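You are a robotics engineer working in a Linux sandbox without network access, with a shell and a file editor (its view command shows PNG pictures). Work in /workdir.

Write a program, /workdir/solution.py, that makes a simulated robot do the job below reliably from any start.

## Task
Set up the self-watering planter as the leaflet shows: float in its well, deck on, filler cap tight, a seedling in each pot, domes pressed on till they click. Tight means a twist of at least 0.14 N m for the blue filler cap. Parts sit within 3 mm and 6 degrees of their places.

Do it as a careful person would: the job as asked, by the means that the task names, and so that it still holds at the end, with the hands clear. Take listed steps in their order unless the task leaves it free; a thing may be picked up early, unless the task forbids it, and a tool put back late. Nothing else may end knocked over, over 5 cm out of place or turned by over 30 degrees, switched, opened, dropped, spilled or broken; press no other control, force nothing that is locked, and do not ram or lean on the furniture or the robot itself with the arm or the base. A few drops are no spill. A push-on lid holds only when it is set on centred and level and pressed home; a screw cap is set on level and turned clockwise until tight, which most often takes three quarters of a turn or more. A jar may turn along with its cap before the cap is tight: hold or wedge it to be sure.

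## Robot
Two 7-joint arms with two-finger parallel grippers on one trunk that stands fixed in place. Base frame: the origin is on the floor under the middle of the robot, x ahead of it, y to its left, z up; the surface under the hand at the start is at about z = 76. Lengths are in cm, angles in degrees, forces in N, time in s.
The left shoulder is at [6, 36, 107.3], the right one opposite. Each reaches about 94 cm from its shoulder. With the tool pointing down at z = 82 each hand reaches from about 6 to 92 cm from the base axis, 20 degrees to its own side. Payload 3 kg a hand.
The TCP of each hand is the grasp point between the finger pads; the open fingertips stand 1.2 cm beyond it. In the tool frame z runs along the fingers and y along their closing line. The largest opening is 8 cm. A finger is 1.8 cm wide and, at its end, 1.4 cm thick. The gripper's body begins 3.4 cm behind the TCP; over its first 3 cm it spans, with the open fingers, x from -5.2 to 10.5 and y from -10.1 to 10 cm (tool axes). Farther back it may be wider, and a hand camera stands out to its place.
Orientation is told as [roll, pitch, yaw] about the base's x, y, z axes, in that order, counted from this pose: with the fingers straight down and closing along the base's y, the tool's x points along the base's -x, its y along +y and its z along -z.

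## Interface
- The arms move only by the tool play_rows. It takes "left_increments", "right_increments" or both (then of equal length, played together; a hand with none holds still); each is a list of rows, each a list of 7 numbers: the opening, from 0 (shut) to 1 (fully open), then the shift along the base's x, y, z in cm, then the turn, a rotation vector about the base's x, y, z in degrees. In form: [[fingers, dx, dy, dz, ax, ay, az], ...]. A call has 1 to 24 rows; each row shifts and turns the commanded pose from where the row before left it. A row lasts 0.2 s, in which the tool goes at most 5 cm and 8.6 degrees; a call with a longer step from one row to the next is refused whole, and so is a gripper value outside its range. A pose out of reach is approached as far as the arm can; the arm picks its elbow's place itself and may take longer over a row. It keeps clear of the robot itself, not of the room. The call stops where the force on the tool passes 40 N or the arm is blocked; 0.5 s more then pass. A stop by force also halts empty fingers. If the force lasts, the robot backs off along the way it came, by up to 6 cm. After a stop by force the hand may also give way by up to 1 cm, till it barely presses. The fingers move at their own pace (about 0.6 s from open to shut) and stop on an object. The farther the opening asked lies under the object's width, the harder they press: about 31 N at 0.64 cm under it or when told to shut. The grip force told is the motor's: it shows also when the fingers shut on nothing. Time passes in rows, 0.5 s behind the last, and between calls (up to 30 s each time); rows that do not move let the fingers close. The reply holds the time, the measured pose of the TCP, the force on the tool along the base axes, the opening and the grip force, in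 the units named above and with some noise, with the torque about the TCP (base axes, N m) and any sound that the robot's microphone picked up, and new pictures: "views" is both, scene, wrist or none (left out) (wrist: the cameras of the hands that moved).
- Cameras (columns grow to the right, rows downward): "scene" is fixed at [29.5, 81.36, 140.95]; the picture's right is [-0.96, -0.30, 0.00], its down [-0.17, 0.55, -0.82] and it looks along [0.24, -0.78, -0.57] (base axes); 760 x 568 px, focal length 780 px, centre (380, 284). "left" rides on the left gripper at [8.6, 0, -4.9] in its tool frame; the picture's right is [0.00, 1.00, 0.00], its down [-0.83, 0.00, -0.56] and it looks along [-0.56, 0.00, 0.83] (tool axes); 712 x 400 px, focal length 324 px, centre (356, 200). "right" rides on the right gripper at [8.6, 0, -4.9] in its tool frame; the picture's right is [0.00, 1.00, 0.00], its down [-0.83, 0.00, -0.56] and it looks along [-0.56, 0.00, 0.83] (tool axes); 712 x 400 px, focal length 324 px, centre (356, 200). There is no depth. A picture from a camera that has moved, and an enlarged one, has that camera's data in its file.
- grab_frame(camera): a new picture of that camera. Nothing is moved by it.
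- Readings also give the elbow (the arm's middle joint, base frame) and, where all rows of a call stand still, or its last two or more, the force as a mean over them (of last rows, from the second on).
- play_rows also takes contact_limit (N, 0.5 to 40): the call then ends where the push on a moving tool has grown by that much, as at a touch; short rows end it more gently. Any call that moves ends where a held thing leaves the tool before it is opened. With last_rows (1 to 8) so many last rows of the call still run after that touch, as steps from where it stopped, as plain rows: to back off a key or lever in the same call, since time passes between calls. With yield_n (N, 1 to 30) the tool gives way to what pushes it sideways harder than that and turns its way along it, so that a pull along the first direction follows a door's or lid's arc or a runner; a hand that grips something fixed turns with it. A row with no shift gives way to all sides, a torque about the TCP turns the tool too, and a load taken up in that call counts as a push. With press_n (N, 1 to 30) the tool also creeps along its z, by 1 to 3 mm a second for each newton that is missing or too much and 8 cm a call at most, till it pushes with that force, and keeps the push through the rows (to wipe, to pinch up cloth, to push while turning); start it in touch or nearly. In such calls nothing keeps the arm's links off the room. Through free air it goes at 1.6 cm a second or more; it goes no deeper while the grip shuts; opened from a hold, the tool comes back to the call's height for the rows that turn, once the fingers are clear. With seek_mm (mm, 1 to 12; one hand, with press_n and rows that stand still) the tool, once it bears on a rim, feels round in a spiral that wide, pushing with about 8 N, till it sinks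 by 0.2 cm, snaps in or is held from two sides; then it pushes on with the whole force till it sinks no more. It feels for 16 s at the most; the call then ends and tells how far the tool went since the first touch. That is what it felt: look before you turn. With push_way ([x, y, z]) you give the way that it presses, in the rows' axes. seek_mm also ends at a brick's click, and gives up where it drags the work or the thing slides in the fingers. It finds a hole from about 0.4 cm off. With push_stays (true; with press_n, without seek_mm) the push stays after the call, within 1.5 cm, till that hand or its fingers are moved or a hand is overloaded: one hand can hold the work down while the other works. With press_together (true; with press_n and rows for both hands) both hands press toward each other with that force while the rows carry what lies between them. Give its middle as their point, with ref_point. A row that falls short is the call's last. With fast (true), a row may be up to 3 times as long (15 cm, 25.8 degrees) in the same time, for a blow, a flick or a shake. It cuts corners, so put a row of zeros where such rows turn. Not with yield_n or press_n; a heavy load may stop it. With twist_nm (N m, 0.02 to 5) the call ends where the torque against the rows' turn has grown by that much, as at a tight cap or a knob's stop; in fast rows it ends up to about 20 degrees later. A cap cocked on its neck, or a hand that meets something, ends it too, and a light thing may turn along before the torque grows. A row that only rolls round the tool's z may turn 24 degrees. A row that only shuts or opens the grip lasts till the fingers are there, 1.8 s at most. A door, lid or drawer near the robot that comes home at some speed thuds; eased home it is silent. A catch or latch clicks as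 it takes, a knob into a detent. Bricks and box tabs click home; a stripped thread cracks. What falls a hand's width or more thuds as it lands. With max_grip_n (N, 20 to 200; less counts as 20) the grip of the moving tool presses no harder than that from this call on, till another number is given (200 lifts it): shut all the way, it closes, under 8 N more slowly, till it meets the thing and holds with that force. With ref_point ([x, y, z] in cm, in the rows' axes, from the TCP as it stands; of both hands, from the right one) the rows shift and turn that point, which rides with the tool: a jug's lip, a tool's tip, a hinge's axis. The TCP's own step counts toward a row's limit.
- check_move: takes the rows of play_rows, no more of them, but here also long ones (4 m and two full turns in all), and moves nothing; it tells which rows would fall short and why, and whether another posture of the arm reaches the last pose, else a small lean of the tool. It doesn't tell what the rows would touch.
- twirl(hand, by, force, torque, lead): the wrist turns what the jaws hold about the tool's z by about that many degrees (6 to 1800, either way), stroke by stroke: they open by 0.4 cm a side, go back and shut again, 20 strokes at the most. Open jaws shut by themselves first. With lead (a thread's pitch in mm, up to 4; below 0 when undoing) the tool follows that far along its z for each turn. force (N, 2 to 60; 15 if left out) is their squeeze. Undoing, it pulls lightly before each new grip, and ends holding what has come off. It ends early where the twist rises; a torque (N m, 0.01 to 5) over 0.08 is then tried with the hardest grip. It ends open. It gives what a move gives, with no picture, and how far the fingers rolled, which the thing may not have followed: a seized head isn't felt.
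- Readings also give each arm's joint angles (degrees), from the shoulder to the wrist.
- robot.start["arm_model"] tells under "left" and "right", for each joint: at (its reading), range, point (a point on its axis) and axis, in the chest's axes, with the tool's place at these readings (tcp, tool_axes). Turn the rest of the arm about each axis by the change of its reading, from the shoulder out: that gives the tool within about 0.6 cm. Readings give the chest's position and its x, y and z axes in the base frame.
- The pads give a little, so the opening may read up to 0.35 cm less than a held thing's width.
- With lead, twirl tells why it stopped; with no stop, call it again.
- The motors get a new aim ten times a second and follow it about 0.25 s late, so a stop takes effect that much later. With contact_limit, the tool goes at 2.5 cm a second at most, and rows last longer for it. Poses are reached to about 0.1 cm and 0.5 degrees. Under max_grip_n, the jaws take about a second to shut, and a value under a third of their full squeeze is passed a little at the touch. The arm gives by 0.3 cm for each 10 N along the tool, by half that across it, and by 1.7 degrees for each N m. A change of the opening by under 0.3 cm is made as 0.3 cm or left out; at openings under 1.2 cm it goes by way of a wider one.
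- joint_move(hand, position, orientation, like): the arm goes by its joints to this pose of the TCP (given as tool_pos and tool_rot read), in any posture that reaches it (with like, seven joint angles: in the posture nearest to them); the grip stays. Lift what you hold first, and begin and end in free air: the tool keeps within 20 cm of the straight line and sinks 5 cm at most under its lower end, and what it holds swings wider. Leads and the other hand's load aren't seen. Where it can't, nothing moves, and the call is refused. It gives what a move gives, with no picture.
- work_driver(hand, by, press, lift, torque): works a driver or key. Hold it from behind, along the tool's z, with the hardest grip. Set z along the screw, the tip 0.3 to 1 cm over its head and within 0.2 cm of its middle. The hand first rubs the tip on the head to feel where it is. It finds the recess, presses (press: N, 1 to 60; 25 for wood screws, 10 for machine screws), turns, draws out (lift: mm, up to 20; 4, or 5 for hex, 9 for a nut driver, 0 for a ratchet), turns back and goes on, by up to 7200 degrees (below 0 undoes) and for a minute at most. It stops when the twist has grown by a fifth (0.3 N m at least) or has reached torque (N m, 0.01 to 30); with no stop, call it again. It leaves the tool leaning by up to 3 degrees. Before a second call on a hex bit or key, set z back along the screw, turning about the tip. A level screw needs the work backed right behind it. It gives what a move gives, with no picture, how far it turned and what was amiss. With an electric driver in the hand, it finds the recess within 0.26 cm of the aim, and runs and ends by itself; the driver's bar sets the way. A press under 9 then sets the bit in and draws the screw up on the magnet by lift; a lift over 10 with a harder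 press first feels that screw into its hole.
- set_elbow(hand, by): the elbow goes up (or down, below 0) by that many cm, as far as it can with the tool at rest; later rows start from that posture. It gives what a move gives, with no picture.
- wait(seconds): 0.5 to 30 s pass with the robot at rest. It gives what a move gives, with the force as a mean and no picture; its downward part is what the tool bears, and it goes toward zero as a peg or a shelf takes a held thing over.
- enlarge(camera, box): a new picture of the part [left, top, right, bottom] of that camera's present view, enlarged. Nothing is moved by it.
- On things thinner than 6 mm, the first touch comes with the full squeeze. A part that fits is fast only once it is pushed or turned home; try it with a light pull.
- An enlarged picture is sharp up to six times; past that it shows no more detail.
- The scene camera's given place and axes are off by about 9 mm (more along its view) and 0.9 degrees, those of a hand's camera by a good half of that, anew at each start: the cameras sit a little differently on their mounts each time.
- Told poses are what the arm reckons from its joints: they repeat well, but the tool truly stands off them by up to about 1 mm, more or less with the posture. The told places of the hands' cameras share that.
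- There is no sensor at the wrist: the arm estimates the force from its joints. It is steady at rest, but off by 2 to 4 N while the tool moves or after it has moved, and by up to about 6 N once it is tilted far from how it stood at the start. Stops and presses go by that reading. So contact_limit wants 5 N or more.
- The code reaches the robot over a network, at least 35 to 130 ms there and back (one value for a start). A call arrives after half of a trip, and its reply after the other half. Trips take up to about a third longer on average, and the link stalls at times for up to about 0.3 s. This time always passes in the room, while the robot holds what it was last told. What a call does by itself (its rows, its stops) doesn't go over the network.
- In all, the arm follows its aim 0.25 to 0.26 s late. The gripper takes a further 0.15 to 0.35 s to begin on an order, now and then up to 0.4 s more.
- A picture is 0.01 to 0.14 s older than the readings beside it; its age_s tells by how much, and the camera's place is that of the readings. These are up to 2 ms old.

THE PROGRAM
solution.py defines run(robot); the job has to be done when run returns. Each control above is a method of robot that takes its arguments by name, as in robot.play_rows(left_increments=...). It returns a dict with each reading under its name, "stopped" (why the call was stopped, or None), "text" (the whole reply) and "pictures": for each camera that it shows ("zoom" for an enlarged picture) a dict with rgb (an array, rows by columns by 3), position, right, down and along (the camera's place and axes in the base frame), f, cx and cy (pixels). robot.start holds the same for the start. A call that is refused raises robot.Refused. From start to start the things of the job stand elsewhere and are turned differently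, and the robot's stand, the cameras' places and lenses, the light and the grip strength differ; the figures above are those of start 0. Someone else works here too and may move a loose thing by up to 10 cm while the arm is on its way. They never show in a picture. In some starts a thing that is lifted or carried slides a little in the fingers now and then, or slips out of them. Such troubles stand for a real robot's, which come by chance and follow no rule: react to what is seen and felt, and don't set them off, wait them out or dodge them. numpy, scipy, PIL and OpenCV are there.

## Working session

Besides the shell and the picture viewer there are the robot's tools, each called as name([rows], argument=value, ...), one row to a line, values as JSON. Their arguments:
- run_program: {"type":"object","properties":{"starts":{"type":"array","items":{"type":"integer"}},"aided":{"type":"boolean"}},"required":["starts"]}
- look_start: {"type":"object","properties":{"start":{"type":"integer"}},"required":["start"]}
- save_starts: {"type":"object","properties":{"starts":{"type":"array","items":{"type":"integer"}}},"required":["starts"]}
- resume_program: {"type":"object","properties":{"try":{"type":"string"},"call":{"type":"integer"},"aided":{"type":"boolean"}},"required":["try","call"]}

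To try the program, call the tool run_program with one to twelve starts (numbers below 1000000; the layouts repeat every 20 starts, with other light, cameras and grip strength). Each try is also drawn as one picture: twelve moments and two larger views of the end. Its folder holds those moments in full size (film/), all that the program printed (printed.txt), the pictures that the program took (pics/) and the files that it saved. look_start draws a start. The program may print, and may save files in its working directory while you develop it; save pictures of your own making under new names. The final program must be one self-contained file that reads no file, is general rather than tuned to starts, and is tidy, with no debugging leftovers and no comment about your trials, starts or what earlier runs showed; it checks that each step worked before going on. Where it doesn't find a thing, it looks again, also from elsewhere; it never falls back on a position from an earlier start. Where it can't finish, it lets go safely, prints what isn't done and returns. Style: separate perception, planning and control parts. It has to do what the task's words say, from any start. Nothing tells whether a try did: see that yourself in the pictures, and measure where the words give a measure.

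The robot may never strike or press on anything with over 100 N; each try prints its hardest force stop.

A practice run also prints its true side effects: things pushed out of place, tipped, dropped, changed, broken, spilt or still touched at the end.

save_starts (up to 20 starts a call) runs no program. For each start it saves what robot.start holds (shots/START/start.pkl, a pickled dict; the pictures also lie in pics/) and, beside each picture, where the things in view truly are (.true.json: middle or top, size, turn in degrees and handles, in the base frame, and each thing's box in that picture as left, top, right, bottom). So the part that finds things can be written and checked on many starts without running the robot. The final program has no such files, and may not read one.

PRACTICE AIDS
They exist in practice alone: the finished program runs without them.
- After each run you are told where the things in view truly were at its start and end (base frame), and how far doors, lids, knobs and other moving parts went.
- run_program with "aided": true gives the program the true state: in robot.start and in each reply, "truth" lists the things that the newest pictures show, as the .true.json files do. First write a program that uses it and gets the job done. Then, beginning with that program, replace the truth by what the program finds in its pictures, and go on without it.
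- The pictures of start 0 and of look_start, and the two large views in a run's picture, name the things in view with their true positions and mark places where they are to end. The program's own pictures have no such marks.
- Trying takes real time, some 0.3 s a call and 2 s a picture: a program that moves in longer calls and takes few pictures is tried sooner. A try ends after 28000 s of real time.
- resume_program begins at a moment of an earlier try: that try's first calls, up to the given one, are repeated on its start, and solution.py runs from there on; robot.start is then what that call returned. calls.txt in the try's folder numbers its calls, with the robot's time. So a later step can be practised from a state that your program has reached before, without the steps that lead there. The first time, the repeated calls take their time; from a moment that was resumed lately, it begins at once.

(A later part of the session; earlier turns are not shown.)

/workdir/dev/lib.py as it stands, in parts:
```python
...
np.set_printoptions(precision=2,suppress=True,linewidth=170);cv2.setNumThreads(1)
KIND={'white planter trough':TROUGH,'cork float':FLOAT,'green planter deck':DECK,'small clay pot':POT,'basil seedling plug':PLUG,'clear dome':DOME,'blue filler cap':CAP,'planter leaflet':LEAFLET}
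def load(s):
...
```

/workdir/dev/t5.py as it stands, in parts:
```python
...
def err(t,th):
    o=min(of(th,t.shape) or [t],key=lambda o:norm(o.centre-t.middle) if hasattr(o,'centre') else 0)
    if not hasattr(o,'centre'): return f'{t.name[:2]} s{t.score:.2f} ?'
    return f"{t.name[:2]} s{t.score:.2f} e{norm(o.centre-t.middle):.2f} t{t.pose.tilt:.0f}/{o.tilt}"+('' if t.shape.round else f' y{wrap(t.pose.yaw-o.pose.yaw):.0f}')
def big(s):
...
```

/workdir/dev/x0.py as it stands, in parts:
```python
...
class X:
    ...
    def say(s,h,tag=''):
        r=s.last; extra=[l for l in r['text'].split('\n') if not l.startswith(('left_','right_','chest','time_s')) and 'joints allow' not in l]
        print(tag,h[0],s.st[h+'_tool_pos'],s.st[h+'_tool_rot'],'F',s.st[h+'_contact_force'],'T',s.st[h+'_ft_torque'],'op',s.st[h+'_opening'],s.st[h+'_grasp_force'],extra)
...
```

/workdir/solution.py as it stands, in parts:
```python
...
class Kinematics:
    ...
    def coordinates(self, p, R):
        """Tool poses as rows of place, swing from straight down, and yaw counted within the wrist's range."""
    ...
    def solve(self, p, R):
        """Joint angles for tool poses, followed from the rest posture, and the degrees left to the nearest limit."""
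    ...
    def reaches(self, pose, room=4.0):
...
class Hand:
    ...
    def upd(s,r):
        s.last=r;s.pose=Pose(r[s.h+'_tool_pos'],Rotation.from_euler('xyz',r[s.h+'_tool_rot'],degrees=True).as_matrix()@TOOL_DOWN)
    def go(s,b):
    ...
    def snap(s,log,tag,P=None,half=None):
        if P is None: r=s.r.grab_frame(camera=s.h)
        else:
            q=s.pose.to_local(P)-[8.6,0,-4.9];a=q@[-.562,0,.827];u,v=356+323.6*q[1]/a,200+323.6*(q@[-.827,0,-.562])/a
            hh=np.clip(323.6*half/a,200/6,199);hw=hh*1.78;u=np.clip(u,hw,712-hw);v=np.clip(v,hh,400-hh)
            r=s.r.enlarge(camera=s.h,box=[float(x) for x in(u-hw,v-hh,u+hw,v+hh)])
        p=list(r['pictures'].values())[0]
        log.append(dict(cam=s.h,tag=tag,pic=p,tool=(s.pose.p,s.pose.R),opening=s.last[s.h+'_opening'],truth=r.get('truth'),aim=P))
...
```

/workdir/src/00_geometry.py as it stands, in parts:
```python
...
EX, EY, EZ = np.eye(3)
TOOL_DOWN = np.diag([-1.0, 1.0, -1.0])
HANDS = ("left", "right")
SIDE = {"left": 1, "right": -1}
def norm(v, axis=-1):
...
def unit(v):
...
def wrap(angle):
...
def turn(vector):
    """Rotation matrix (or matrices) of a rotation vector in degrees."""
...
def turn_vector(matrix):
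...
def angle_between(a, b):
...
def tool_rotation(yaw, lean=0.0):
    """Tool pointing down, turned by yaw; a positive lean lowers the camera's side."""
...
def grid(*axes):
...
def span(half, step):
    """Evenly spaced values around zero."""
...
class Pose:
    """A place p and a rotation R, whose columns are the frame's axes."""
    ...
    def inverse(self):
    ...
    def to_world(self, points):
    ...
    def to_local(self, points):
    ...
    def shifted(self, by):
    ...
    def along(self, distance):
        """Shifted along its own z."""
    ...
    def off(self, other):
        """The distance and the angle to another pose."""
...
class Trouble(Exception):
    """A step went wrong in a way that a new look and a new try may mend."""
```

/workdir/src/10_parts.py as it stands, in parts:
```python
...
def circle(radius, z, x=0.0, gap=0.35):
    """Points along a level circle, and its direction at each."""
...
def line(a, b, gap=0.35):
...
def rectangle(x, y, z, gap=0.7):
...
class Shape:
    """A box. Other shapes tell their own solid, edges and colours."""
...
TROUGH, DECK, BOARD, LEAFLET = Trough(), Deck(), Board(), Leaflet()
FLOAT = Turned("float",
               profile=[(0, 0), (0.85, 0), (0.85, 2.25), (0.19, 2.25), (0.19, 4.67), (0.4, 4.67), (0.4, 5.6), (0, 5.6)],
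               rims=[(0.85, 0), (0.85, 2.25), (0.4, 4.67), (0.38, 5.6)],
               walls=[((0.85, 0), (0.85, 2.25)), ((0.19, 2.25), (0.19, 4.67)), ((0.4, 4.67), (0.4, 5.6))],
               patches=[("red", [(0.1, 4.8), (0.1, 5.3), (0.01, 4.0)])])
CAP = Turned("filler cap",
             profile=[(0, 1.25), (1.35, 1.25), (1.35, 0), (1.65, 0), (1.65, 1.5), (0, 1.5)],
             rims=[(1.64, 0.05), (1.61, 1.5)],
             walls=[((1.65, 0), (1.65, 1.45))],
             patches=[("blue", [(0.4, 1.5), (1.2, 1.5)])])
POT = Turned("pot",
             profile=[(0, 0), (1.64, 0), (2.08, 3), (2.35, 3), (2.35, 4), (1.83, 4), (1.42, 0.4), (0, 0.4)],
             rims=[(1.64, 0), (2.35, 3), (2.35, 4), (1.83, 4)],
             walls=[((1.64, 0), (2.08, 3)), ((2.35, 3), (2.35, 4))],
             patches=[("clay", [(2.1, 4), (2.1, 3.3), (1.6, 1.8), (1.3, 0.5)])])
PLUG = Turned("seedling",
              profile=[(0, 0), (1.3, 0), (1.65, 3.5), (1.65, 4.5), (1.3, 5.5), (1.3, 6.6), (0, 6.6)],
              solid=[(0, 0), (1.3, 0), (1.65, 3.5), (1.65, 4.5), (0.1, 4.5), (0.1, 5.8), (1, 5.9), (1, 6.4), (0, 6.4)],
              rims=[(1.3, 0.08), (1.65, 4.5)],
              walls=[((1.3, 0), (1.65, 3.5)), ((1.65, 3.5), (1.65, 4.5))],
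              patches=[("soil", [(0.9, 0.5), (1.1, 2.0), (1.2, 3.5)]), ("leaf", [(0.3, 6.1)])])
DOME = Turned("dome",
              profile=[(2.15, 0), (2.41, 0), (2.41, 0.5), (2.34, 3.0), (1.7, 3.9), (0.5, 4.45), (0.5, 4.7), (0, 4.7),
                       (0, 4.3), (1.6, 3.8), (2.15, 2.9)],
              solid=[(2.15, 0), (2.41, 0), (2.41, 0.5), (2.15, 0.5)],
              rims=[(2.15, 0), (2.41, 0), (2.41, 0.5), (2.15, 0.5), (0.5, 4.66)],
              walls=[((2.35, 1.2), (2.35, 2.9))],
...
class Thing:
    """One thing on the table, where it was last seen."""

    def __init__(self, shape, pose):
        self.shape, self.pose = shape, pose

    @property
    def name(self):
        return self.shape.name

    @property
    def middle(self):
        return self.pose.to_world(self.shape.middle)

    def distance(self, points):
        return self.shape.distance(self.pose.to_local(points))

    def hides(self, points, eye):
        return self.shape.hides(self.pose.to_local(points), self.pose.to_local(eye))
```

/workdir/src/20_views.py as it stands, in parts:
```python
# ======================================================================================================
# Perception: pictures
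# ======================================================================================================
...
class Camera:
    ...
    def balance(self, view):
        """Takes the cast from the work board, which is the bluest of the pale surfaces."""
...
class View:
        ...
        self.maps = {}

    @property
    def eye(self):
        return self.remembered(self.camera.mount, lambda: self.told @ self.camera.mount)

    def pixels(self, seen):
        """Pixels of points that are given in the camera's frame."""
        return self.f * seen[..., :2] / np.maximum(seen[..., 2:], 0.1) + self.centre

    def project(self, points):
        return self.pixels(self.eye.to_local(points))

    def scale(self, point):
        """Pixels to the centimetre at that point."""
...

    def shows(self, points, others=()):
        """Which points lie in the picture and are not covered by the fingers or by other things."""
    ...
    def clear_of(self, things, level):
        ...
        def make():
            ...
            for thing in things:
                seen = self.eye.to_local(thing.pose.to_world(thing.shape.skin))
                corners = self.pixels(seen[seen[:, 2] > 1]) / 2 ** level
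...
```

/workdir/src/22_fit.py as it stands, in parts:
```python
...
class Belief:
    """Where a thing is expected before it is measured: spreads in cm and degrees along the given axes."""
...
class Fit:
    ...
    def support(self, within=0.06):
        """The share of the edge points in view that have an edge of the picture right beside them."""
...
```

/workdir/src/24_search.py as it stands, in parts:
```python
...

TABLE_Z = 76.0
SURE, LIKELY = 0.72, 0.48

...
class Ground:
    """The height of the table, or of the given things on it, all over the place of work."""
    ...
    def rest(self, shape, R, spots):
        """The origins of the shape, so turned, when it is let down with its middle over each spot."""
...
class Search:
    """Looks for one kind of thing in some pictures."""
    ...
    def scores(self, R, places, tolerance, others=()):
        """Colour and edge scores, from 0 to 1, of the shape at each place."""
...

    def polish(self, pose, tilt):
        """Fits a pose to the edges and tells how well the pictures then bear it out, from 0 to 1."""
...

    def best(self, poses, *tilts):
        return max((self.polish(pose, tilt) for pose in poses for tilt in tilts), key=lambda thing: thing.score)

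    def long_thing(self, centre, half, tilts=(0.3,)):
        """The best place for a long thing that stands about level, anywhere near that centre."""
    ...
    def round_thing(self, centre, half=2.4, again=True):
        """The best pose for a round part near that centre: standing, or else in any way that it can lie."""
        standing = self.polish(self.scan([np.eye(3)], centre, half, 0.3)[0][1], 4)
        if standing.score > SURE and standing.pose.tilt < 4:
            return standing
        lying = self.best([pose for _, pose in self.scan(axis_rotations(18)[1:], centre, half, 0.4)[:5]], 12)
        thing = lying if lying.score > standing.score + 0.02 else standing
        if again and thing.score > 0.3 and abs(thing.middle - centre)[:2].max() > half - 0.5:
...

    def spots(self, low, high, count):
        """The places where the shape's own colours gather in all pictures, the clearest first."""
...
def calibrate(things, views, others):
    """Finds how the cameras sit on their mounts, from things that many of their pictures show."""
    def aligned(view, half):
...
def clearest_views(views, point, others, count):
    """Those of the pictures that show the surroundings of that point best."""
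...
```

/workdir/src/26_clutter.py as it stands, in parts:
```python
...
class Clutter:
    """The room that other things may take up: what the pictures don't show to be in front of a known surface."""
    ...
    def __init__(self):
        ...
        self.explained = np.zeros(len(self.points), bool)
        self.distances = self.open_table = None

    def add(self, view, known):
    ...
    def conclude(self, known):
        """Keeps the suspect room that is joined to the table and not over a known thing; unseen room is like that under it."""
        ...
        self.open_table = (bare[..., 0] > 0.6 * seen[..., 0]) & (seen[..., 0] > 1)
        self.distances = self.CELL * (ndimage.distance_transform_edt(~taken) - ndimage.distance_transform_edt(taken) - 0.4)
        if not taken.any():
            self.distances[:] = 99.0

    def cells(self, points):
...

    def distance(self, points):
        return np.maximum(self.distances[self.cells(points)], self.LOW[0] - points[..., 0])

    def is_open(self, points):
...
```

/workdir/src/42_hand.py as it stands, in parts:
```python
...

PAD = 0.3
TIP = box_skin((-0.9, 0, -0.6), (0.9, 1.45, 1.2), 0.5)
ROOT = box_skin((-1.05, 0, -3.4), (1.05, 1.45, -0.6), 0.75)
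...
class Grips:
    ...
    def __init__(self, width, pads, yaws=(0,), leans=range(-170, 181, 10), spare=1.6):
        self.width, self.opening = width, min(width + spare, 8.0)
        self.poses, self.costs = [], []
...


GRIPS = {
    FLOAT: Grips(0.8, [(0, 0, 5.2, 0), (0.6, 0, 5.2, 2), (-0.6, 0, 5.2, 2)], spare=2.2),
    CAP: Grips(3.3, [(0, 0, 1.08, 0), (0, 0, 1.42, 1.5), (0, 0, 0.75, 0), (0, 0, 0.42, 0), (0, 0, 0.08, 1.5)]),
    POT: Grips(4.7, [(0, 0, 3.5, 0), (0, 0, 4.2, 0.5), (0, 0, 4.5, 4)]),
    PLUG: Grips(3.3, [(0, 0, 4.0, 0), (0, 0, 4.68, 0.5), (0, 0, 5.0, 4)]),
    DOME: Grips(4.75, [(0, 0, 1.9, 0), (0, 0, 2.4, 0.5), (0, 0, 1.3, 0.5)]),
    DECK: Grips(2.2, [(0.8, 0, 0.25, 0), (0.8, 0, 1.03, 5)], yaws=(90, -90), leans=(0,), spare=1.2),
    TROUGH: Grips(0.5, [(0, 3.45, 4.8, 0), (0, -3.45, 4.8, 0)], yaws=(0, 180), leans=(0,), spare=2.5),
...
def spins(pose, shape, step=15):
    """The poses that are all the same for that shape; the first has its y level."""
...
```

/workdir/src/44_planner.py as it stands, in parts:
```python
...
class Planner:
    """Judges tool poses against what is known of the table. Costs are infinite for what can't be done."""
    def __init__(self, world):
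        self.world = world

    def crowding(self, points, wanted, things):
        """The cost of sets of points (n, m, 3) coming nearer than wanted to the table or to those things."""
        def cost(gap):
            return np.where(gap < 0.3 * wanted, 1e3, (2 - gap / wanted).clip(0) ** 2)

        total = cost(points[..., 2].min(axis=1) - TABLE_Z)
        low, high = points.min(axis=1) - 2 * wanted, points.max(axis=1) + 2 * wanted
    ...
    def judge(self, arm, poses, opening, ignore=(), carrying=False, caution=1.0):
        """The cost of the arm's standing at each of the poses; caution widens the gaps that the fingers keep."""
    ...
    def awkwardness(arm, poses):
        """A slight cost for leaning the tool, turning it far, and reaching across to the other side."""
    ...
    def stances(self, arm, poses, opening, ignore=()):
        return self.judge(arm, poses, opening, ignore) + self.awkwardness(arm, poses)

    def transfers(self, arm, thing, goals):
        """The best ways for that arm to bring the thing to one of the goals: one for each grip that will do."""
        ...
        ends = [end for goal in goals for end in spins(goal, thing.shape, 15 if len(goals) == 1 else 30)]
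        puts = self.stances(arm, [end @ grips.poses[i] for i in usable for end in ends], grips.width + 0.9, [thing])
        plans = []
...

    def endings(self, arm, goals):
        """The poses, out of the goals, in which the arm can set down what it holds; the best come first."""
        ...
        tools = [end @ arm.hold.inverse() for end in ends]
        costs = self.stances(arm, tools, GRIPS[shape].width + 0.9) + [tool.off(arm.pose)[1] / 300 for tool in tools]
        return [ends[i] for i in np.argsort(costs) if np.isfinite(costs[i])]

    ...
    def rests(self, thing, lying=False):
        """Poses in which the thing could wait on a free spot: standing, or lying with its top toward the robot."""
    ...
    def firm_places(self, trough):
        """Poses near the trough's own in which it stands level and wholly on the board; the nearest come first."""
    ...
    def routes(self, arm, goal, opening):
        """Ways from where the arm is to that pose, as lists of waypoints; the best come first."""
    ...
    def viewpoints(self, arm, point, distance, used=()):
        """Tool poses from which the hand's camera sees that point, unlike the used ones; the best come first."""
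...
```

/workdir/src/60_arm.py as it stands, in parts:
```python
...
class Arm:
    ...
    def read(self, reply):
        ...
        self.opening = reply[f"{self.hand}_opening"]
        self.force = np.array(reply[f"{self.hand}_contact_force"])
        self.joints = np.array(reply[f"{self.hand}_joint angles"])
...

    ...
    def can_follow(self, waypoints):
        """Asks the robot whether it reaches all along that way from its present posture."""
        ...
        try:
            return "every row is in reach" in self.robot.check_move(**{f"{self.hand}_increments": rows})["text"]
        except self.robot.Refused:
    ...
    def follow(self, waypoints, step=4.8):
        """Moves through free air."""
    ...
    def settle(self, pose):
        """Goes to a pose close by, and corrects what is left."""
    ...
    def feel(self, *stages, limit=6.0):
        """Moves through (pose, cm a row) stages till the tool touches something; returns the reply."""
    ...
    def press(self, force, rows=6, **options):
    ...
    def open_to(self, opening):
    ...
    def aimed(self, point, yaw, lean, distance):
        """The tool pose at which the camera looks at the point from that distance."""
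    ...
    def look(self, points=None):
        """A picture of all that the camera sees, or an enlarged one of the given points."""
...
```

```bash
cd /workdir && python - <<'EOF'
p='/workdir/src/00_geometry.py';s=open(p).read()
s+='''class Lost(Trouble):
    """A thing isn't where it was thought to be."""

    def __init__(self, thing, message):
        super().__init__(message)
        self.thing = thing


'''
open(p,'w').write(s)

p='/workdir/src/10_parts.py';s=open(p).read()
s=s.replace('''    """One thing on the table, where it was last seen."""

    def __init__(self, shape, pose):
        self.shape, self.pose = shape, pose
''','''    """One thing on the table, where it was last seen, and how well its edges and all of it met the pictures."""

    def __init__(self, shape, pose):
        self.shape, self.pose = shape, pose
        self.match = self.score = 0.0
''')
s=s.replace('''    def distance(self, points):
        return self.shape.distance(self.pose.to_local(points))
''','''    @property
    def skin(self):
        return self.pose.to_world(self.shape.skin)

    def distance(self, points):
        return self.shape.distance(self.pose.to_local(points))

    def move_to(self, pose):
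        """Takes a new pose; a round thing keeps its turn about its axis, which can't be seen."""
        self.pose = Pose(pose.p, self.pose.R).aligned(pose.axis) if self.shape.round else pose
''')
s=s.rstrip('\n')+'\n\n\n'
open(p,'w').write(s)
for p in('/workdir/src/20_views.py','/workdir/src/44_planner.py'):
    s=open(p).read().replace('thing.pose.to_world(thing.shape.skin)','thing.skin');open(p,'w').write(s)

p='/workdir/src/24_search.py';s=open(p).read()
s=s.replace('SURE, LIKELY = 0.72, 0.48','SURE, LIKELY = 0.72, 0.46')
old=s[s.index('    def polish('):s.index('    def best(')]
s=s.replace(old,'''    def fitted(self, belief):
        """The thing, fitted to the edges from that belief, with its match and score from 0 to 1."""
        thing = Thing(self.shape, belief.pose)
        near = [other for other in self.others if other.distance(thing.middle) < 12 + norm(self.shape.high)]
        fit = Fit([thing], self.views, near, [belief]).run(0.45, 0.3, 0.2, 0.12)
        colour, edges = self.scores(thing.pose.R, thing.pose.p[None], 0.15, near)
        thing.match = float(np.sqrt(edges[0] * fit.support()))
        thing.score = float(colour[0] ** 0.2 * thing.match ** 0.8)
        return thing

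    def polish(self, pose, tilt, height=0.2):
        return self.fitted(Belief(pose, (1, 1, height), (tilt, tilt, 10)))

    def nudged(self, poses, shifts, tolerance):
        """Of those poses, each under each of the shifts, the one whose edges meet the pictures' best."""
        found = []
        for pose in poses:
            colour, edges = self.scores(pose.R, pose.p + shifts, tolerance, self.others)
            score = colour ** 0.2 * edges ** 0.8
            found.append((score.max(), pose.shifted(shifts[score.argmax()])))
        return max(found, key=lambda entry: entry[0])[1]

    def near(self, pose, tilt, half=0.9, height=0.08):
        """The thing close to that pose, at about the same height."""
        starts = pose, self.nudged([pose], grid(span(half, 0.15), span(half, 0.15), (0,)), 0.15)
        return max((self.polish(start, tilt, height) for start in starts), key=lambda thing: thing.score)

    def held(self, pose, tool):
        """The thing between the fingers: as expected, or slid and turned about their closing line."""
        def fitted(start):
            return self.fitted(Belief(start, (0.15, 0.05, 0.1), (0.7, 4, 0.7 if self.shape.round else 2), tool.R))

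        thing = fitted(pose)
        if thing.match < 0.75:
            pivot = tool.along(PAD)
            poses = [pivot @ Pose(R=turn(by * EY)) @ pivot.inverse() @ pose for by in span(40, 4)]
            slid = fitted(self.nudged(poses, grid(span(1.4, 0.2), (0,), span(1.4, 0.2)) @ tool.R.T, 0.2))
            if slid.match > thing.match + 0.03:
                return slid
        return thing

''')
s=s.replace('''        if standing.score > SURE and standing.pose.tilt < 4:
            return standing
''','''        if standing.pose.tilt < 6:
            upright = self.polish(Pose(self.ground.rest(self.shape, np.eye(3), standing.middle[None, :2])[0]), 0.03, 0.08)
            standing = upright if upright.score > standing.score - 0.06 else standing
        if standing.score > SURE and standing.pose.tilt < 1:
            return standing
''').replace("lying.score > standing.score + 0.02","lying.score > standing.score + (0.02 if lying.pose.tilt > 7 else 0.08)")
s=s.replace('TABLE_Z = 76.0\n','TABLE_Z, PAD = 76.0, 0.3\n')
open(p,'w').write(s)

p='/workdir/src/42_hand.py';s=open(p).read()
s=s.replace('PAD = 0.3\n','').replace("self.width, self.opening = width, min(width + spare, 8.0)","self.width, self.opening, self.release = width, width + spare, width + 0.6 * spare").replace("leans=(0,), spare=1.2)","leans=(0,), spare=2.2)")
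open(p,'w').write(s)
p='/workdir/src/44_planner.py';s=open(p).read()
s=s.replace("grips.width + 0.9","grips.release").replace("GRIPS[shape].width + 0.9","GRIPS[shape].release")
s=s.replace('''        self.world = world

    def crowding''','''        self.world = world
        self.shunned = []

    def shun(self, arm, pose):
        """Notes a tool pose with which that arm had no luck."""
        self.shunned.append((arm, pose))

    def crowding''')
s=s.replace('''        return self.judge(arm, poses, opening, ignore) + self.awkwardness(arm, poses)
''','''        costs = self.judge(arm, poses, opening, ignore) + self.awkwardness(arm, poses)
        for i, (who, bad) in itertools.product(np.flatnonzero(np.isfinite(costs)), self.shunned):
            if who is arm and norm(poses[i].p - bad.p) < 2:
                costs[i] += max(30 - poses[i].off(bad)[1], 0) / 3
        return costs
''')
open(p,'w').write(s)

p='/workdir/src/26_clutter.py';s=open(p).read()
s=s.replace("self.distances = self.open_table = None","self.distances, self.open_table = np.full(self.SIZE, 99.0), np.zeros(self.SIZE[:2], bool)")
s=s.replace('''        self.distances = self.CELL * (ndimage.distance_transform_edt(~taken) - ndimage.distance_transform_edt(taken) - 0.4)
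        if not taken.any():
            self.distances[:] = 99.0
''','''        if taken.any():
            self.distances = self.CELL * (ndimage.distance_transform_edt(~taken) - ndimage.distance_transform_edt(taken) - 0.4)
''')
open(p,'w').write(s.rstrip('\n')+'\n\n\n')
EOF
cat > src/30_world.py <<'EOF'
# ======================================================================================================
# Perception: what is known of the table, kept up to date from new pictures
# ======================================================================================================

COUNTS = {FLOAT: 1, CAP: 1, POT: 3, PLUG: 3, DOME: 3}
STAND = Shape("deck's stand", (-9, -3.1, -1.2), (9, 3.1, 0))


class Seat:
    """Where a part belongs on another (its base), and how far above that the two first meet."""

    def __init__(self, shape, base, offset, entry):
        self.shape, self.base, self.offset, self.entry = shape, base, offset, entry

    @property
    def pose(self):
        return self.base.pose @ self.offset

    @property
    def up(self):
        return self.base.pose.axis

    def holds(self, thing, within=0.3, tilt=5.0):
        """Whether the thing sits here."""
        pose = self.pose
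        angle = angle_between(pose.axis, thing.pose.axis) if self.shape.round else pose.off(thing.pose)[1]
        return thing.shape is self.shape and norm(thing.middle - pose.to_world(self.shape.middle)) < within and angle < tilt


class World:
    """The known things, and those of them that belong to the planter by now (fitted)."""

    def __init__(self):
        self.things, self.fitted = [], []
        self.clutter = Clutter()

    def of(self, *shapes):
        return [thing for thing in self.things if thing.shape in shapes]

    def one(self, shape):
        return self.of(shape)[0]

    def loose(self, *shapes):
        return [thing for thing in self.of(*shapes) if thing not in self.fitted]

    def others(self, *things):
        return [other for other in self.things if other not in things and other.shape is not BOARD]

    def missing(self):
        return [shape for shape, count in COUNTS.items() if len(self.of(shape)) < count]

    def ground(self, without=None):
        bearers = self.of(BOARD, STAND, TROUGH, DECK) + [thing for thing in self.fitted if thing.shape.round]
        return Ground([thing for thing in bearers if thing is not without])

    def stands_firm(self, trough):
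        """Whether the trough is level, and borne wherever something will be pressed onto it."""
        under = Ground(self.of(BOARD)).under(trough.pose.to_world(rectangle(12.5, 1.6, 0)[0]))
        return trough.pose.tilt < 2 and np.ptp(under) < 0.3

    def seats(self, shape):
        trough, deck = self.one(TROUGH), self.one(DECK)
        pots = [pot for pot in self.of(POT) if pot in self.fitted]
        pots.sort(key=lambda pot: deck.pose.to_local(pot.pose.p)[0])
        places = {FLOAT: [(trough, TROUGH.WELL_X, 0.8, 2.6)],
                  DECK: [(trough, 0, 5.3, 1.1)],
                  CAP: [(deck, DECK.NECK_X, 1.55, 0.57)],
                  POT: [(deck, x, -2.5, 3.0) for x in DECK.HOLES_X],
                  PLUG: [(pot, 0, 0.4, 3.6) for pot in pots],
                  DOME: [(pot, 0, 4.1, 2.9) for pot in pots]}
        return [Seat(shape, base, Pose([x, 0, z]), entry) for base, x, z, entry in places[shape]]

    def search(self, thing, views):
        return Search(thing.shape, views, self.ground(thing), self.others(thing))

    def shift(self, thing, pose):
        """Gives the thing a new pose; the whole planter goes along with a part of it."""
        before = thing.pose
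        thing.move_to(pose)
        if thing in self.fitted:
            for other in self.fitted:
                if other is not thing:
                    other.pose = thing.pose @ before.inverse() @ other.pose

    def find_large(self, board, views, close_views):
        """Finds deck, trough and leaflet around the board, and calibrates the cameras on the first two."""
        clear, stand = clearest_views(views, board.middle, [], 6), Ground([board])
        stand.heights -= STAND.low[2]
        deck = Search(DECK, clear, stand).long_thing(board.middle, 24)
        calibrate([deck], views + close_views, [])
        trough = Search(TROUGH, clear, Ground([board])).long_thing(board.middle, 24, (0.3, 4))
        if min(deck.score, trough.score) < 0.3 or calibrate([deck, trough], views + close_views, [deck, trough]) < 0.6:
            raise Trouble("the trough and the deck don't show clearly")
        board = Search(BOARD, views, Ground(), [deck, trough]).long_thing(board.middle, 2)
        leaflet = Search(LEAFLET, views[::2], Ground(), [deck, trough]).long_thing(board.middle, 36)
        self.things, self.fitted = [board, deck, trough] + [leaflet] * (leaflet.score > 0.25), [trough]

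    def find_parts(self, shape, views, centre, half):
        """Adds the missing parts of that kind that show around the centre; returns the places of doubtful ones."""
        def distinct(things):
            kept = []
            for thing in sorted(things, key=lambda thing: -thing.score):
                if all(norm(thing.middle - other.middle) > 1.4 * shape.radius for other in kept + self.of(shape)):
                    kept.append(thing)
            return kept

        wanted, others, ground, found = COUNTS[shape] - len(self.of(shape)), self.others(), self.ground(), []
        for spot in Search(shape, views, ground, others).spots(centre[:2] - half, centre[:2] + half, wanted + 4):
            clear = clearest_views(views, spot, others, 5)
            if clear and sum(thing.score > 0.65 for thing in distinct(found)) < wanted:
                found.append(Search(shape, clear, ground, others).round_thing(spot))
        found = distinct(found)
        self.things += [thing for thing in found[:wanted] if thing.score > LIKELY]
        return [thing.middle for thing in found if 0.25 < thing.score <= LIKELY]

    def find_again(self, thing, views):
        """Finds the trough or the deck within a hand's width of where it was."""
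        ground = Ground(self.of(BOARD))
        if thing.shape is DECK:
            ground.heights[:] = thing.pose.p[2]
        grounds = [ground] + [self.ground(thing)] * (thing not in self.fitted)
        found = max((Search(thing.shape, views, ground, self.loose(*COUNTS)).long_thing(thing.middle, 14, (0.3, 4))
                     for ground in grounds), key=lambda found: found.score)
        if found.score < LIKELY:
            raise Lost(thing, f"the {thing.name} is not to be found")
        self.shift(thing, found.pose)

    def refit(self, thing, views):
        """Brings the place of a thing that lies about up to date."""
        search, standing = self.search(thing, views), thing.pose.tilt < 1.5
        found = search.near(thing.pose, 0.03 if standing else 5, height=0.08 if standing else 0.2)
        if thing.shape.round and found.score < (SURE if standing else 0.6):
            found = max(found, search.round_thing(thing.middle), key=lambda found: found.score)
        if found.score < LIKELY:
            raise Lost(thing, f"the {thing.name} is no longer where it was seen")
        self.shift(thing, found.pose)

    def refit_base(self, base, whole, close):
        """Brings the planter's place up to date from a whole picture, then exactly from a close one of that part."""
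        anchor = self.one(DECK) if self.one(DECK) in self.fitted else self.one(TROUGH)
        found = self.search(anchor, [whole]).near(anchor.pose, 0.03)
        if found.match < 0.45:
            raise Lost(anchor, "the planter is no longer where it was seen")
        self.shift(anchor, found.pose)
        found = self.search(base, [close]).fitted(Belief(base.pose, (0.15, 0.15, 0.03), (0.03, 0.03, 0.1)))
        if found.match > 0.4:
            self.shift(base, found.pose)

    def gone(self, view, *but):
        """The loose parts that the picture should show plainly, but doesn't."""
        gone = []
        for thing in self.loose(*COUNTS):
            if thing not in but and view.scale(thing.middle) > 9 and view.shows(thing.skin, self.others(thing)).mean() > 0.9:
                if self.search(thing, [view]).near(thing.pose, 2, 0.6).score < 0.35:
                    gone.append(thing)
        return gone


EOF
cat > src/62_mover.py <<'EOF'
# ======================================================================================================
# Control: getting about, and looking
# ======================================================================================================

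class Mover:
    """Moves one arm at a time along planned ways; the other waits at its home, off to the side."""

    def __init__(self, robot, planner):
        self.planner = planner
        self.arms = [Arm(robot, hand) for hand in HANDS]

    def travel(self, arm, goals, alone=True):
        """Takes the arm to the first of the goals to which there is a way, and returns that one's number."""
        if alone:
            for other in self.arms:
                if other is not arm:
                    self.park(other)
        for number, goal in enumerate(goals[:6]):
            for way in self.planner.routes(arm, goal, max(arm.order, arm.opening))[:3]:
                if arm.can_follow(way):
                    arm.follow(way)
                    return number
        raise Trouble(f"the {arm.hand} arm finds no way")

    def park(self, arm):
        if arm.pose.off(arm.home)[0] > 2:
            self.travel(arm, [arm.home], alone=False)

    def back_off(self, arm):
        """Gets the hand out from between things: straight up with a load, else back the way it points."""
        for distance in (0, 3, 6, 9):
            pose = arm.pose.shifted(distance * EZ) if arm.load else arm.pose.along(-distance)
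            if np.isfinite(self.planner.judge(arm, [pose], arm.opening, carrying=True, caution=6)[0]):
                break
        if distance and arm.can_follow([pose]):
            arm.follow([pose], 1.5)

    def arm_for(self, point):
        """The arm that holds something, or else the one on that side."""
        return max(self.arms, key=lambda arm: (arm.load is not None, SIDE[arm.hand] * point[1]))


class Scout:
    """Takes the pictures from which things are found."""

    # Each view: the point looked at, from the board's middle and to the hand's own side; yaw, lean and distance.
    SURVEY = [(2, 10, 0, 15, 42), (3, 12, 45, -10, 36), (3, 10, 0, -22, 36), (3, 8, -45, -5, 36),
              (10, 27, -55, -5, 38), (8, 30, 0, -15, 34), (-8, 20, 0, -20, 34)]

    def __init__(self, world, mover):
        self.world, self.mover = world, mover
        self.leads, self.doubted = [], None

    def high_view(self, arm, pose):
        """Goes, high over the table, to that pose or the nearest that the arm reaches, and takes a picture."""
        for _ in range(30):
            if arm.kinematics.reaches(pose):
                break
            out = (pose.p - arm.kinematics.points[0]) * [1, 1, 0]
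            pose = pose.shifted(1.5 * unit(out) * np.sign(55 - norm(out)))
        if arm.can_follow([pose]):
            arm.follow([pose])
        return arm.look()

    def survey(self):
        """Finds everything, with both cameras from many sides."""
        world, arms, views, close_views = self.world, self.mover.arms, [], []
        for arm in arms:
            arm.follow([arm.home])
        for arm in arms:
            views.append(self.high_view(arm, Pose([45, 14 * SIDE[arm.hand], 112], TOOL_DOWN)))
            arm.camera.balance(views[-1])
            arm.follow([arm.home])
        board = Search(BOARD, views, Ground()).long_thing(np.array([65, 0]), 30)
        for arm in arms:
            side = SIDE[arm.hand]
            for x, y, yaw, lean, distance in self.SURVEY:
                views.append(self.high_view(arm, arm.aimed(board.middle + [x, side * y, 0], side * yaw, lean, distance)))
                if y < 15:
                    close_views.append(arm.look(board.middle + [1, 0, 2] + circle(10, 0)[0]))
            arm.follow([arm.home])
        world.find_large(board, views, close_views)
        for shape in (POT, PLUG, CAP, FLOAT, DOME):
            doubtful = world.find_parts(shape, views, world.one(BOARD).middle, np.array([25, 50]))
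            self.leads += doubtful * (shape in world.missing())
        for view in views:
            world.clutter.add(view, world.things)
        world.clutter.conclude(world.things)

    def views_of(self, point, count, distance):
        """Pictures of a place from different sides."""
        arm, views = self.mover.arm_for(point), []
        for _ in range(count):
            self.mover.travel(arm, self.mover.planner.viewpoints(arm, point, distance, views))
            views.append(arm.look())
        return views

    def forget(self, thing):
        """Notes that a thing has to be looked for anew, first near where it was."""
        if thing.shape.round:
            self.world.things.remove(thing)
            self.world.fitted = [other for other in self.world.fitted if other is not thing]
            self.leads.insert(0, thing.middle * [1, 1, 0] + (TABLE_Z + 3) * EZ)
        else:
            self.doubted = thing

    def find_missing(self):
        """Looks for what was lost: where it was last, and then all over the place of work."""
        world = self.world
        if self.doubted:
            world.find_again(self.doubted, self.views_of(self.doubted.middle, 4, 38))
            self.doubted = None
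        places = self.leads + list(world.one(BOARD).middle + grid((-14, 6), (-36, -12, 12, 36), (2,)))
        last, self.leads = (places[0], []), []
        places.sort(key=lambda place: norm(place - last[0]) * (place is not last[0]))
        while world.missing() and places:
            place = places.pop(0)
            views = self.views_of(place, 3, 32)
            for shape in world.missing():
                world.find_parts(shape, views, place, 16)
        if world.missing():
            raise Trouble(f"a {world.missing()[0].name} is not to be found")


EOF
cat > src/64_handler.py <<'EOF'
# ======================================================================================================
# Control: taking a part up and setting it down
# ======================================================================================================

class Handler:
    """Grasps and places under the eye of the hand's camera, and by feel over the last centimetres."""

    HOVER, APPROACH = 2.0, 9.0

    def __init__(self, world, mover):
        self.world, self.mover, self.planner = world, mover, mover.planner

    @staticmethod
    def close_look(arm, thing, margin=1.0):
        return arm.look(thing.pose.to_world(grid(*zip(thing.shape.low - margin, thing.shape.high + margin))))

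    def reach_for(self, arm, thing, grip, alone=True):
        """Brings the open fingers around the thing, looking on the way."""
        planned, opening, views = thing.pose @ grip, GRIPS[thing.shape].opening, []
        try:
            arm.order = opening
            self.mover.travel(arm, [planned.along(-self.APPROACH)], alone)
        except Trouble:
            self.planner.shun(arm, planned)
            raise
        for gone in self.world.gone(arm.look(), thing):
            raise Lost(gone, f"a {gone.name} is no longer where it was seen")
        for back, then in ((self.APPROACH, 3.5), (3.5, 0.0)):
            views.append(self.close_look(arm, thing))
            before = thing.pose
            self.world.refit(thing, views[-1:])
            if len(views) > 1 and thing.pose.off(before)[0] < 0.6:
                self.world.refit(thing, views)
            tool = thing.pose @ grip
            if np.any(np.greater(tool.off(planned), (0.6, 6))):
                if tool.off(planned)[0] > 2 or np.isinf(self.planner.judge(arm, [tool], opening)[0]):
                    raise Trouble(f"the {thing.name} lies otherwise than planned for")
            arm.follow([tool.along(-back)], 2.0)
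            if arm.feel((tool.along(-then - 0.6), 0.5), (tool.along(-then), 0.2), limit=8)["stopped"]:
                self.planner.shun(arm, tool)
                raise Lost(thing, f"the hand touched something on its way to the {thing.name}")
        arm.settle(tool)

    def take(self, plan):
        arm, thing, grips = plan.arm, plan.thing, GRIPS[plan.thing.shape]
        self.reach_for(arm, thing, plan.grip)
        arm.open_to(0)
        if not -0.5 < arm.opening - grips.width < 0.35:
            self.planner.shun(arm, arm.pose)
            arm.open_to(grips.opening)
            raise Lost(thing, f"the fingers did not shut on the {thing.name} as they should")
        if thing.shape is DECK and not self.world.of(STAND):
            self.world.things.append(Thing(STAND, thing.pose))
        arm.load, arm.hold = thing, arm.pose.inverse() @ thing.pose
        arm.follow([arm.pose.shifted(3.5 * EZ)], 1.2)

    def hover(self, arm, seat, goals):
        """Brings the load over its seat and measures both; returns the tool pose in which it will sit."""
        load, world = arm.load, self.world
        for _ in range(4):
            lift = (seat.entry + self.HOVER) * seat.up
            ends = self.planner.endings(arm, goals or [seat.pose])
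            if not ends:
                raise Trouble(f"the {load.name} can't be set down the way it is held")
            end = ends[self.mover.travel(arm, [(end @ arm.hold.inverse()).shifted(lift) for end in ends])]
            offset = seat.base.pose.inverse() @ end
            close = arm.look(np.vstack([load.skin, end.to_world(load.shape.skin * [1.3, 1.3, 1])]))
            held = Search(load.shape, [close], None).held(load.pose, arm.pose)
            if held.match > 0.35:
                load.move_to(held.pose)
                arm.hold = arm.pose.inverse() @ load.pose
            if seat.base in world.fitted:
                world.refit_base(seat.base, arm.look(), close)
            tool = seat.base.pose @ offset @ arm.hold.inverse()
            if np.all(np.less(tool.shifted(lift).off(arm.pose), (0.5, 3))):
                return tool
        raise Trouble(f"the {load.name} does not come to rest over its place")

    def lower(self, arm, seat, tool):
        """Lets the load down; returns how far it stays above its seat."""
        def left():
            return (arm.pose.p - tool.p) @ seat.up

        arm.settle(tool.shifted((seat.entry + 0.5) * seat.up))
        arm.feel((tool.shifted(max(seat.entry - 0.4, 0) * seat.up), 0.1), (tool.shifted(0.02 * seat.up), 0.18))
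        if left() > 0.3 and seat.shape in (FLOAT, DECK, CAP) and seat.base in self.world.fitted:
            arm.press(8, seek_mm=3, push_way=list(map(float, -seat.up)))
        return left()

    def let_go(self, arm):
        grips, arm.load = GRIPS[arm.load.shape], None
        arm.open_to(grips.release)
        arm.follow([arm.pose.along(-2), arm.pose.along(-7)], 2.0)

    def put(self, arm, seat, goals=None):
        """Sets the load into its seat, lets go and backs off."""
        for _ in range(3):
            tool = self.hover(arm, seat, goals)
            if self.lower(arm, seat, tool) < (0.6 if seat.shape in (POT, PLUG) or goals else 0.3):
                return self.let_go(arm)
            arm.follow([tool.shifted((seat.entry + self.HOVER) * seat.up)], 1.5)
        raise Trouble(f"the {seat.shape.name} does not go into its place")

    def put_aside(self, arm, goals):
        """Sets the load down in one of those poses on the table or the board, and sees how it stays."""
        thing = arm.load
        self.put(arm, Seat(thing.shape, Thing(BOARD, Pose()), Pose(), entry=0.2), goals)
        self.world.refit(thing, [self.close_look(arm, thing, 2.0)])


EOF
cat > src/70_job.py <<'EOF'
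# ======================================================================================================
# The job
# ======================================================================================================

class Unfinished(Exception):
    """A step failed in every try."""


class Job:
    """The leaflet's steps in their order, each checked, and tried anew where it went wrong."""

    TRIES, DETOUR = 10, 6.0
    TORQUE, TIGHT_Z = 0.25, 0.95

    def __init__(self, robot):
        self.world = World()
        self.planner = Planner(self.world)
        self.mover = Mover(robot, self.planner)
        self.scout = Scout(self.world, self.mover)
        self.handler = Handler(self.world, self.mover)

    def steps(self):
        yield "find the parts", self.scout.survey
        yield "stand the trough firmly", self.steady_trough
        yield "put the float in its well", lambda: self.fit(FLOAT)
        yield "put the deck on", lambda: self.fit(DECK)
        yield "set the filler cap on", lambda: self.fit(CAP)
        yield "tighten the filler cap", self.tighten
        for shape, i in itertools.product((POT, PLUG), range(3)):
            yield f"put {shape.name} {i + 1} in", lambda shape=shape, i=i: self.fit(shape, i)
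        for i in range(3):
            yield f"set dome {i + 1} on", lambda i=i: self.fit(DOME, i)
            yield f"press dome {i + 1} till it clicks", lambda i=i: self.press_dome(i)

    def run(self):
        steps = list(self.steps())
        for number, (name, action) in enumerate(steps):
            if not self.attempt(name, action):
                print("Not done: " + "; ".join(name for name, _ in steps[number:]) + ".")
                break
        else:
            print("The planter is set up.")
        for arm in self.mover.arms:
            self.mover.park(arm)

    def attempt(self, name, action):
        for _ in range(self.TRIES):
            try:
                if self.world.things:
                    self.scout.find_missing()
                action()
                return True
            except Trouble as trouble:
                print(f"To {name}: {trouble}.")
                self.recover(trouble)
        return False

    def recover(self, trouble):
        for arm in self.mover.arms:
            self.mover.back_off(arm)
        if isinstance(trouble, Lost):
            self.scout.forget(trouble.thing)

    def best_transfer(self, things, goals_of):
        plans = [plan for thing in things for goals in [goals_of(thing)]
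                 for arm in self.mover.arms for plan in self.planner.transfers(arm, thing, goals)]
        return min(plans, key=lambda plan: plan.cost, default=None)

    def take_for(self, seat):
        """Takes up a part for that seat; one that lies badly for it is first stood or laid on a free spot."""
        for arm in self.mover.arms:
            if arm.load and arm.load.shape is seat.shape and self.planner.endings(arm, [seat.pose]):
                return arm
            if arm.load:
                self.handler.put_aside(arm, self.planner.rests(arm.load) + self.planner.rests(arm.load, lying=True))
        for _ in range(4):
            things = self.world.loose(seat.shape)
            direct, aside = self.best_transfer(things, lambda thing: [seat.pose]), None
            if seat.shape.round and (not direct or direct.thing.pose.tilt > 45):
                aside = self.best_transfer(things, self.planner.rests)
            if direct and not (aside and aside.cost + self.DETOUR < direct.cost):
                self.handler.take(direct)
                return direct.arm
            if seat.shape.round:
                aside = aside or self.best_transfer(things, lambda thing: self.planner.rests(thing, lying=True))
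            if not aside:
                break
            self.handler.take(aside)
            self.handler.put_aside(aside.arm, [aside.goal])
        raise Trouble(f"no {seat.shape.name} can be grasped")

    def fit(self, shape, number=0):
        """Brings a part into its seat, and sees that it sits."""
        world, seat = self.world, self.world.seats(shape)[number]
        thing = next((thing for thing in world.of(shape) if seat.holds(thing)), None)
        if not thing:
            arm = self.take_for(seat)
            thing = arm.load
            self.handler.put(arm, seat)
            found = world.search(thing, [self.handler.close_look(arm, thing)]).polish(seat.pose, 2, 0.08)
            if found.match < 0.4 or not seat.holds(found):
                raise Lost(thing, f"the {thing.name} does not sit as it should")
            thing.move_to(Pose(found.pose.p, seat.pose.R))
        if thing not in world.fitted:
            world.fitted.append(thing)

    def steady_trough(self):
        """Sets the trough wholly onto the board where it would rock under a push."""
        trough = self.world.one(TROUGH)
        if not self.world.stands_firm(trough):
            for goal in self.planner.firm_places(trough)[:60:10]:
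                plan = self.best_transfer([trough], lambda thing: [goal])
                if plan:
                    self.handler.take(plan)
                    return self.handler.put_aside(plan.arm, [goal])

    def tighten(self):
        """Turns the cap till it is tight, while the other hand holds the planter down."""
        world, cap, deck = self.world, self.world.one(CAP), self.world.one(DECK)
        grip = Pose([0, 0, 1.35], TOOL_DOWN)
        arm = self.mover.arm_for(cap.middle - deck.middle)
        helper = next(other for other in self.mover.arms if other is not arm)
        pushes = [deck.pose @ Pose([-12.2, 0, 0.5 + 1.2], tool_rotation(yaw)) for yaw in (0, 180)]
        push = pushes[np.argmin(self.planner.awkwardness(helper, pushes))]
        helper.order = 0
        self.mover.travel(helper, [push.along(-3)])
        helper.feel((push.along(-0.5), 0.4), (push.along(0.6), 0.12))
        helper.press(10, push_stays=True)
        tools = [pose @ grip for pose in spins(cap.pose, CAP)]
        tool = tools[np.argmin(self.planner.stances(arm, tools, GRIPS[CAP].opening))]
        self.handler.reach_for(arm, cap, cap.pose.inverse() @ tool, alone=False)
        for _ in range(5):
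            reply = arm.call("twirl", hand=arm.hand, by=360, force=25, torque=self.TORQUE, lead=3)
            if "torque asked" in reply["text"]:
                break
        arm.order = arm.opening
        arm.follow([arm.pose.along(-7)], 2.0)
        helper.follow([helper.pose.along(-7)], 2.0)
        cap.move_to(deck.pose @ Pose([DECK.NECK_X, 0, self.TIGHT_Z]))

    def press_dome(self, number):
        seat = self.world.seats(DOME)[number]
        dome = min(self.world.of(DOME), key=lambda dome: norm(dome.pose.p - seat.pose.p))
        arm = max(self.mover.arms, key=lambda arm: arm.pose.off(arm.home)[0])
        tools = [pose @ Pose([0, 0, DOME.height + 1.2], TOOL_DOWN) for pose in spins(dome.pose, DOME)]
        costs = self.planner.stances(arm, tools, 0, [dome]) + [tool.off(arm.pose)[1] / 40 for tool in tools]
        tool = tools[np.argmin(costs)]
        arm.open_to(0)
        self.mover.travel(arm, [tool.along(-2.5)])
        heard = arm.feel((tool.along(-0.5), 0.4), (tool.along(0.6), 0.12))["text"]
        for force in (10, 15, 20, 25, 30):
            if "snap" not in heard:
                heard = arm.press(force)["text"]
        arm.follow([tool.along(-4)], 2.0)
        if "snap" not in heard:
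            raise Trouble("no click was heard")


def run(robot):
    Job(robot).run()
EOF
cat > dev/hook.py <<'EOF'


# ---------------- development hooks (not part of the final program) ----------------
import pickle, time, traceback
np.set_printoptions(precision=2, suppress=True, linewidth=200)
_LOG, _T = [], {'truth': [], 't': 0}
_NAMES = {'white planter trough': TROUGH, 'cork float': FLOAT, 'green planter deck': DECK, 'small clay pot': POT, 'basil seedling plug': PLUG, 'clear dome': DOME, 'blue filler cap': CAP}
_OUT = []
def say(*a):
    _OUT.append(' '.join(map(str, ('%5.0f' % _T['t'], len(_LOG), *a))))
    if _T.get('echo'): _print(_OUT[-1])
_print = print
def print(*a):
    say('!!', *a); _T.get('echo') or _print(len(_LOG), *a)
class Spy:
    def __init__(s, robot): s.robot, s.start, s.Refused = robot, robot.start, robot.Refused
    def __getattr__(s, name):
        def call(**k):
            try: r = getattr(s.robot, name)(**k)
            except s.Refused as e:
                _LOG.append((name, k, str(e))); say('REFUSED', name, e); raise
            _LOG.append((name, k, {**r, 'pictures': {c: {**p, 'rgb': cv2.imencode('.png', np.asarray(p['rgb']))[1]} for c, p in (r.get('pictures') or {}).items()}}))
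            if r.get('truth'): _T['truth'] = r['truth']
            _T['t'] = r.get('time_s', _T['t'])
            extra = [l for l in r['text'].split('\n') if l.strip() and not l.startswith(('left_', 'right_', 'chest', 'time_s', 'stops so far')) and 'joints allow' not in l]
            if name not in ('grab_frame', 'enlarge') and extra and 'every row is in reach' not in r['text']:
                h = k.get('hand') or ('left' if 'left_increments' in k else 'right')
                say('  ', name, {a: b for a, b in k.items() if 'incr' not in a}, ' / '.join(extra).replace("; the commanded pose now lies on the row's line, as far along as the tool got", '')[:330], r.get(h + '_tool_pos'), r.get(h + '_contact_force'))
            return r
        return call
def terr(t):
    c = [q for q in _T['truth'] if _NAMES.get(q['name']) is t.shape]
    if not c: return ''
    q = min(c, key=lambda q: norm(t.middle - q['centre']))
    return f" err{t.middle - q['centre']} tilt {t.pose.tilt:.1f}/{q['tilt']}" + ('' if t.shape.round else f" yaw{wrap(t.pose.yaw - q['yaw']):.1f}")
def after(cls, name, f):
    old = getattr(cls, name)
    def new(*a, **k):
        r = old(*a, **k); f(r, *a, **k); return r
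    setattr(cls, name, new)
def before(cls, name, f):
    old = getattr(cls, name)
    def new(*a, **k):
        f(*a, **k); return old(*a, **k)
    setattr(cls, name, new)
def tool_text(arm, t):
    c = arm.kinematics.coordinates(t.p, t.R); return f'{c[:3].round(1)} y{c[6]:.0f} l{c[3:5].round()}'
_F = []
after(Search, 'fitted', lambda r, *a: _F.append(r))
def best(shape):
    c = [t for t in _F if t.shape is shape]; _F[:] = [t for t in _F if t.shape is not shape]
    t = max(c, key=lambda t: t.score, default=None); return f's{t.score:.2f} m{t.match:.2f} n{len(c)}' if t else ''
before(World, 'refit', lambda *a: _F.clear())
before(World, 'refit_base', lambda *a: _F.clear())
after(World, 'refit', lambda r, w, t, v: say('  refit', t.name, len(v), best(t.shape), t.middle, f't{t.pose.tilt:.0f}', terr(t)))
after(World, 'refit_base', lambda r, w, t, a, b: say('  base', t.name, [f'{f.match:.2f}' for f in _F], t.middle, terr(t)))
after(World, 'find_again', lambda r, w, t, v: say('  found again', t.name, best(t.shape), t.middle, round(t.pose.yaw), terr(t)))
after(World, 'find_parts', lambda r, w, sh, v, c, h: say('  parts', sh.name, [(t.middle.round(1).tolist(), round(t.score, 2), round(t.pose.tilt)) for t in w.loose(sh)], 'doubt', len(r)))
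after(World, 'find_large', lambda r, w, *a: say('  large', [(t.name, t.middle.round(1).tolist(), round(t.score, 2), round(t.pose.yaw), round(t.pose.tilt)) for t in w.things]))
after(Search, 'held', lambda r, s, pose, tool: say('  held', r.name, f'm{r.match:.2f}', 'slid', (r.middle - pose.to_world(r.shape.middle)) @ tool.R, turn_vector(r.pose.R @ pose.R.T) @ tool.R, terr(r)))
after(Seat, 'holds', lambda r, s, t, *a: norm(t.pose.p - s.pose.p) < 2 and say('  holds', t.name, r, f'm{t.match:.2f}', s.pose.to_local(t.pose.p), f'{angle_between(t.pose.axis, s.up):.1f}', terr(t)))
before(Handler, 'take', lambda s, p: say('take', p.arm.hand, p.thing.name, f'cost {p.cost:.1f}', tool_text(p.arm, p.thing.pose @ p.grip), '->', tool_text(p.arm, p.goal @ p.grip), f'tilt {p.thing.pose.tilt:.0f}>{p.goal.tilt:.0f}'))
after(Handler, 'lower', lambda r, s, arm, seat, tool: say('  lowered', f'left {r:.2f}', 'off', arm.pose.p - tool.p, 'F', arm.force, 'op', arm.opening, 'dq %.0f' % abs(arm.joints - arm.kinematics.solve(arm.pose.p[None], arm.pose.R[None])[0]).max()))
before(Job, 'attempt', lambda s, name, a: say('==', name))
_run = run
def run(robot):
    t0 = time.time()
    try: _run(Spy(robot))
    except Exception: say(traceback.format_exc()); _print(traceback.format_exc()[-900:])
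    finally:
        if not _T.get('echo'):
            open('trace.txt', 'w').write('\n'.join(_OUT) + '\n'); pickle.dump((dict(robot.start), _LOG), open('log.pkl', 'wb'))
        _print('calls', len(_LOG), 'pictures', sum(l[0] in ('grab_frame', 'enlarge') for l in _LOG), 'sim %.0f real %.0f cpu %.0f' % (_T['t'], time.time() - t0, time.process_time()))
EOF
./build.sh dev/hook.py && python -c "exec(open('solution.py').read())" && wc -l solution.py
```

```text
1988 solution.py
```

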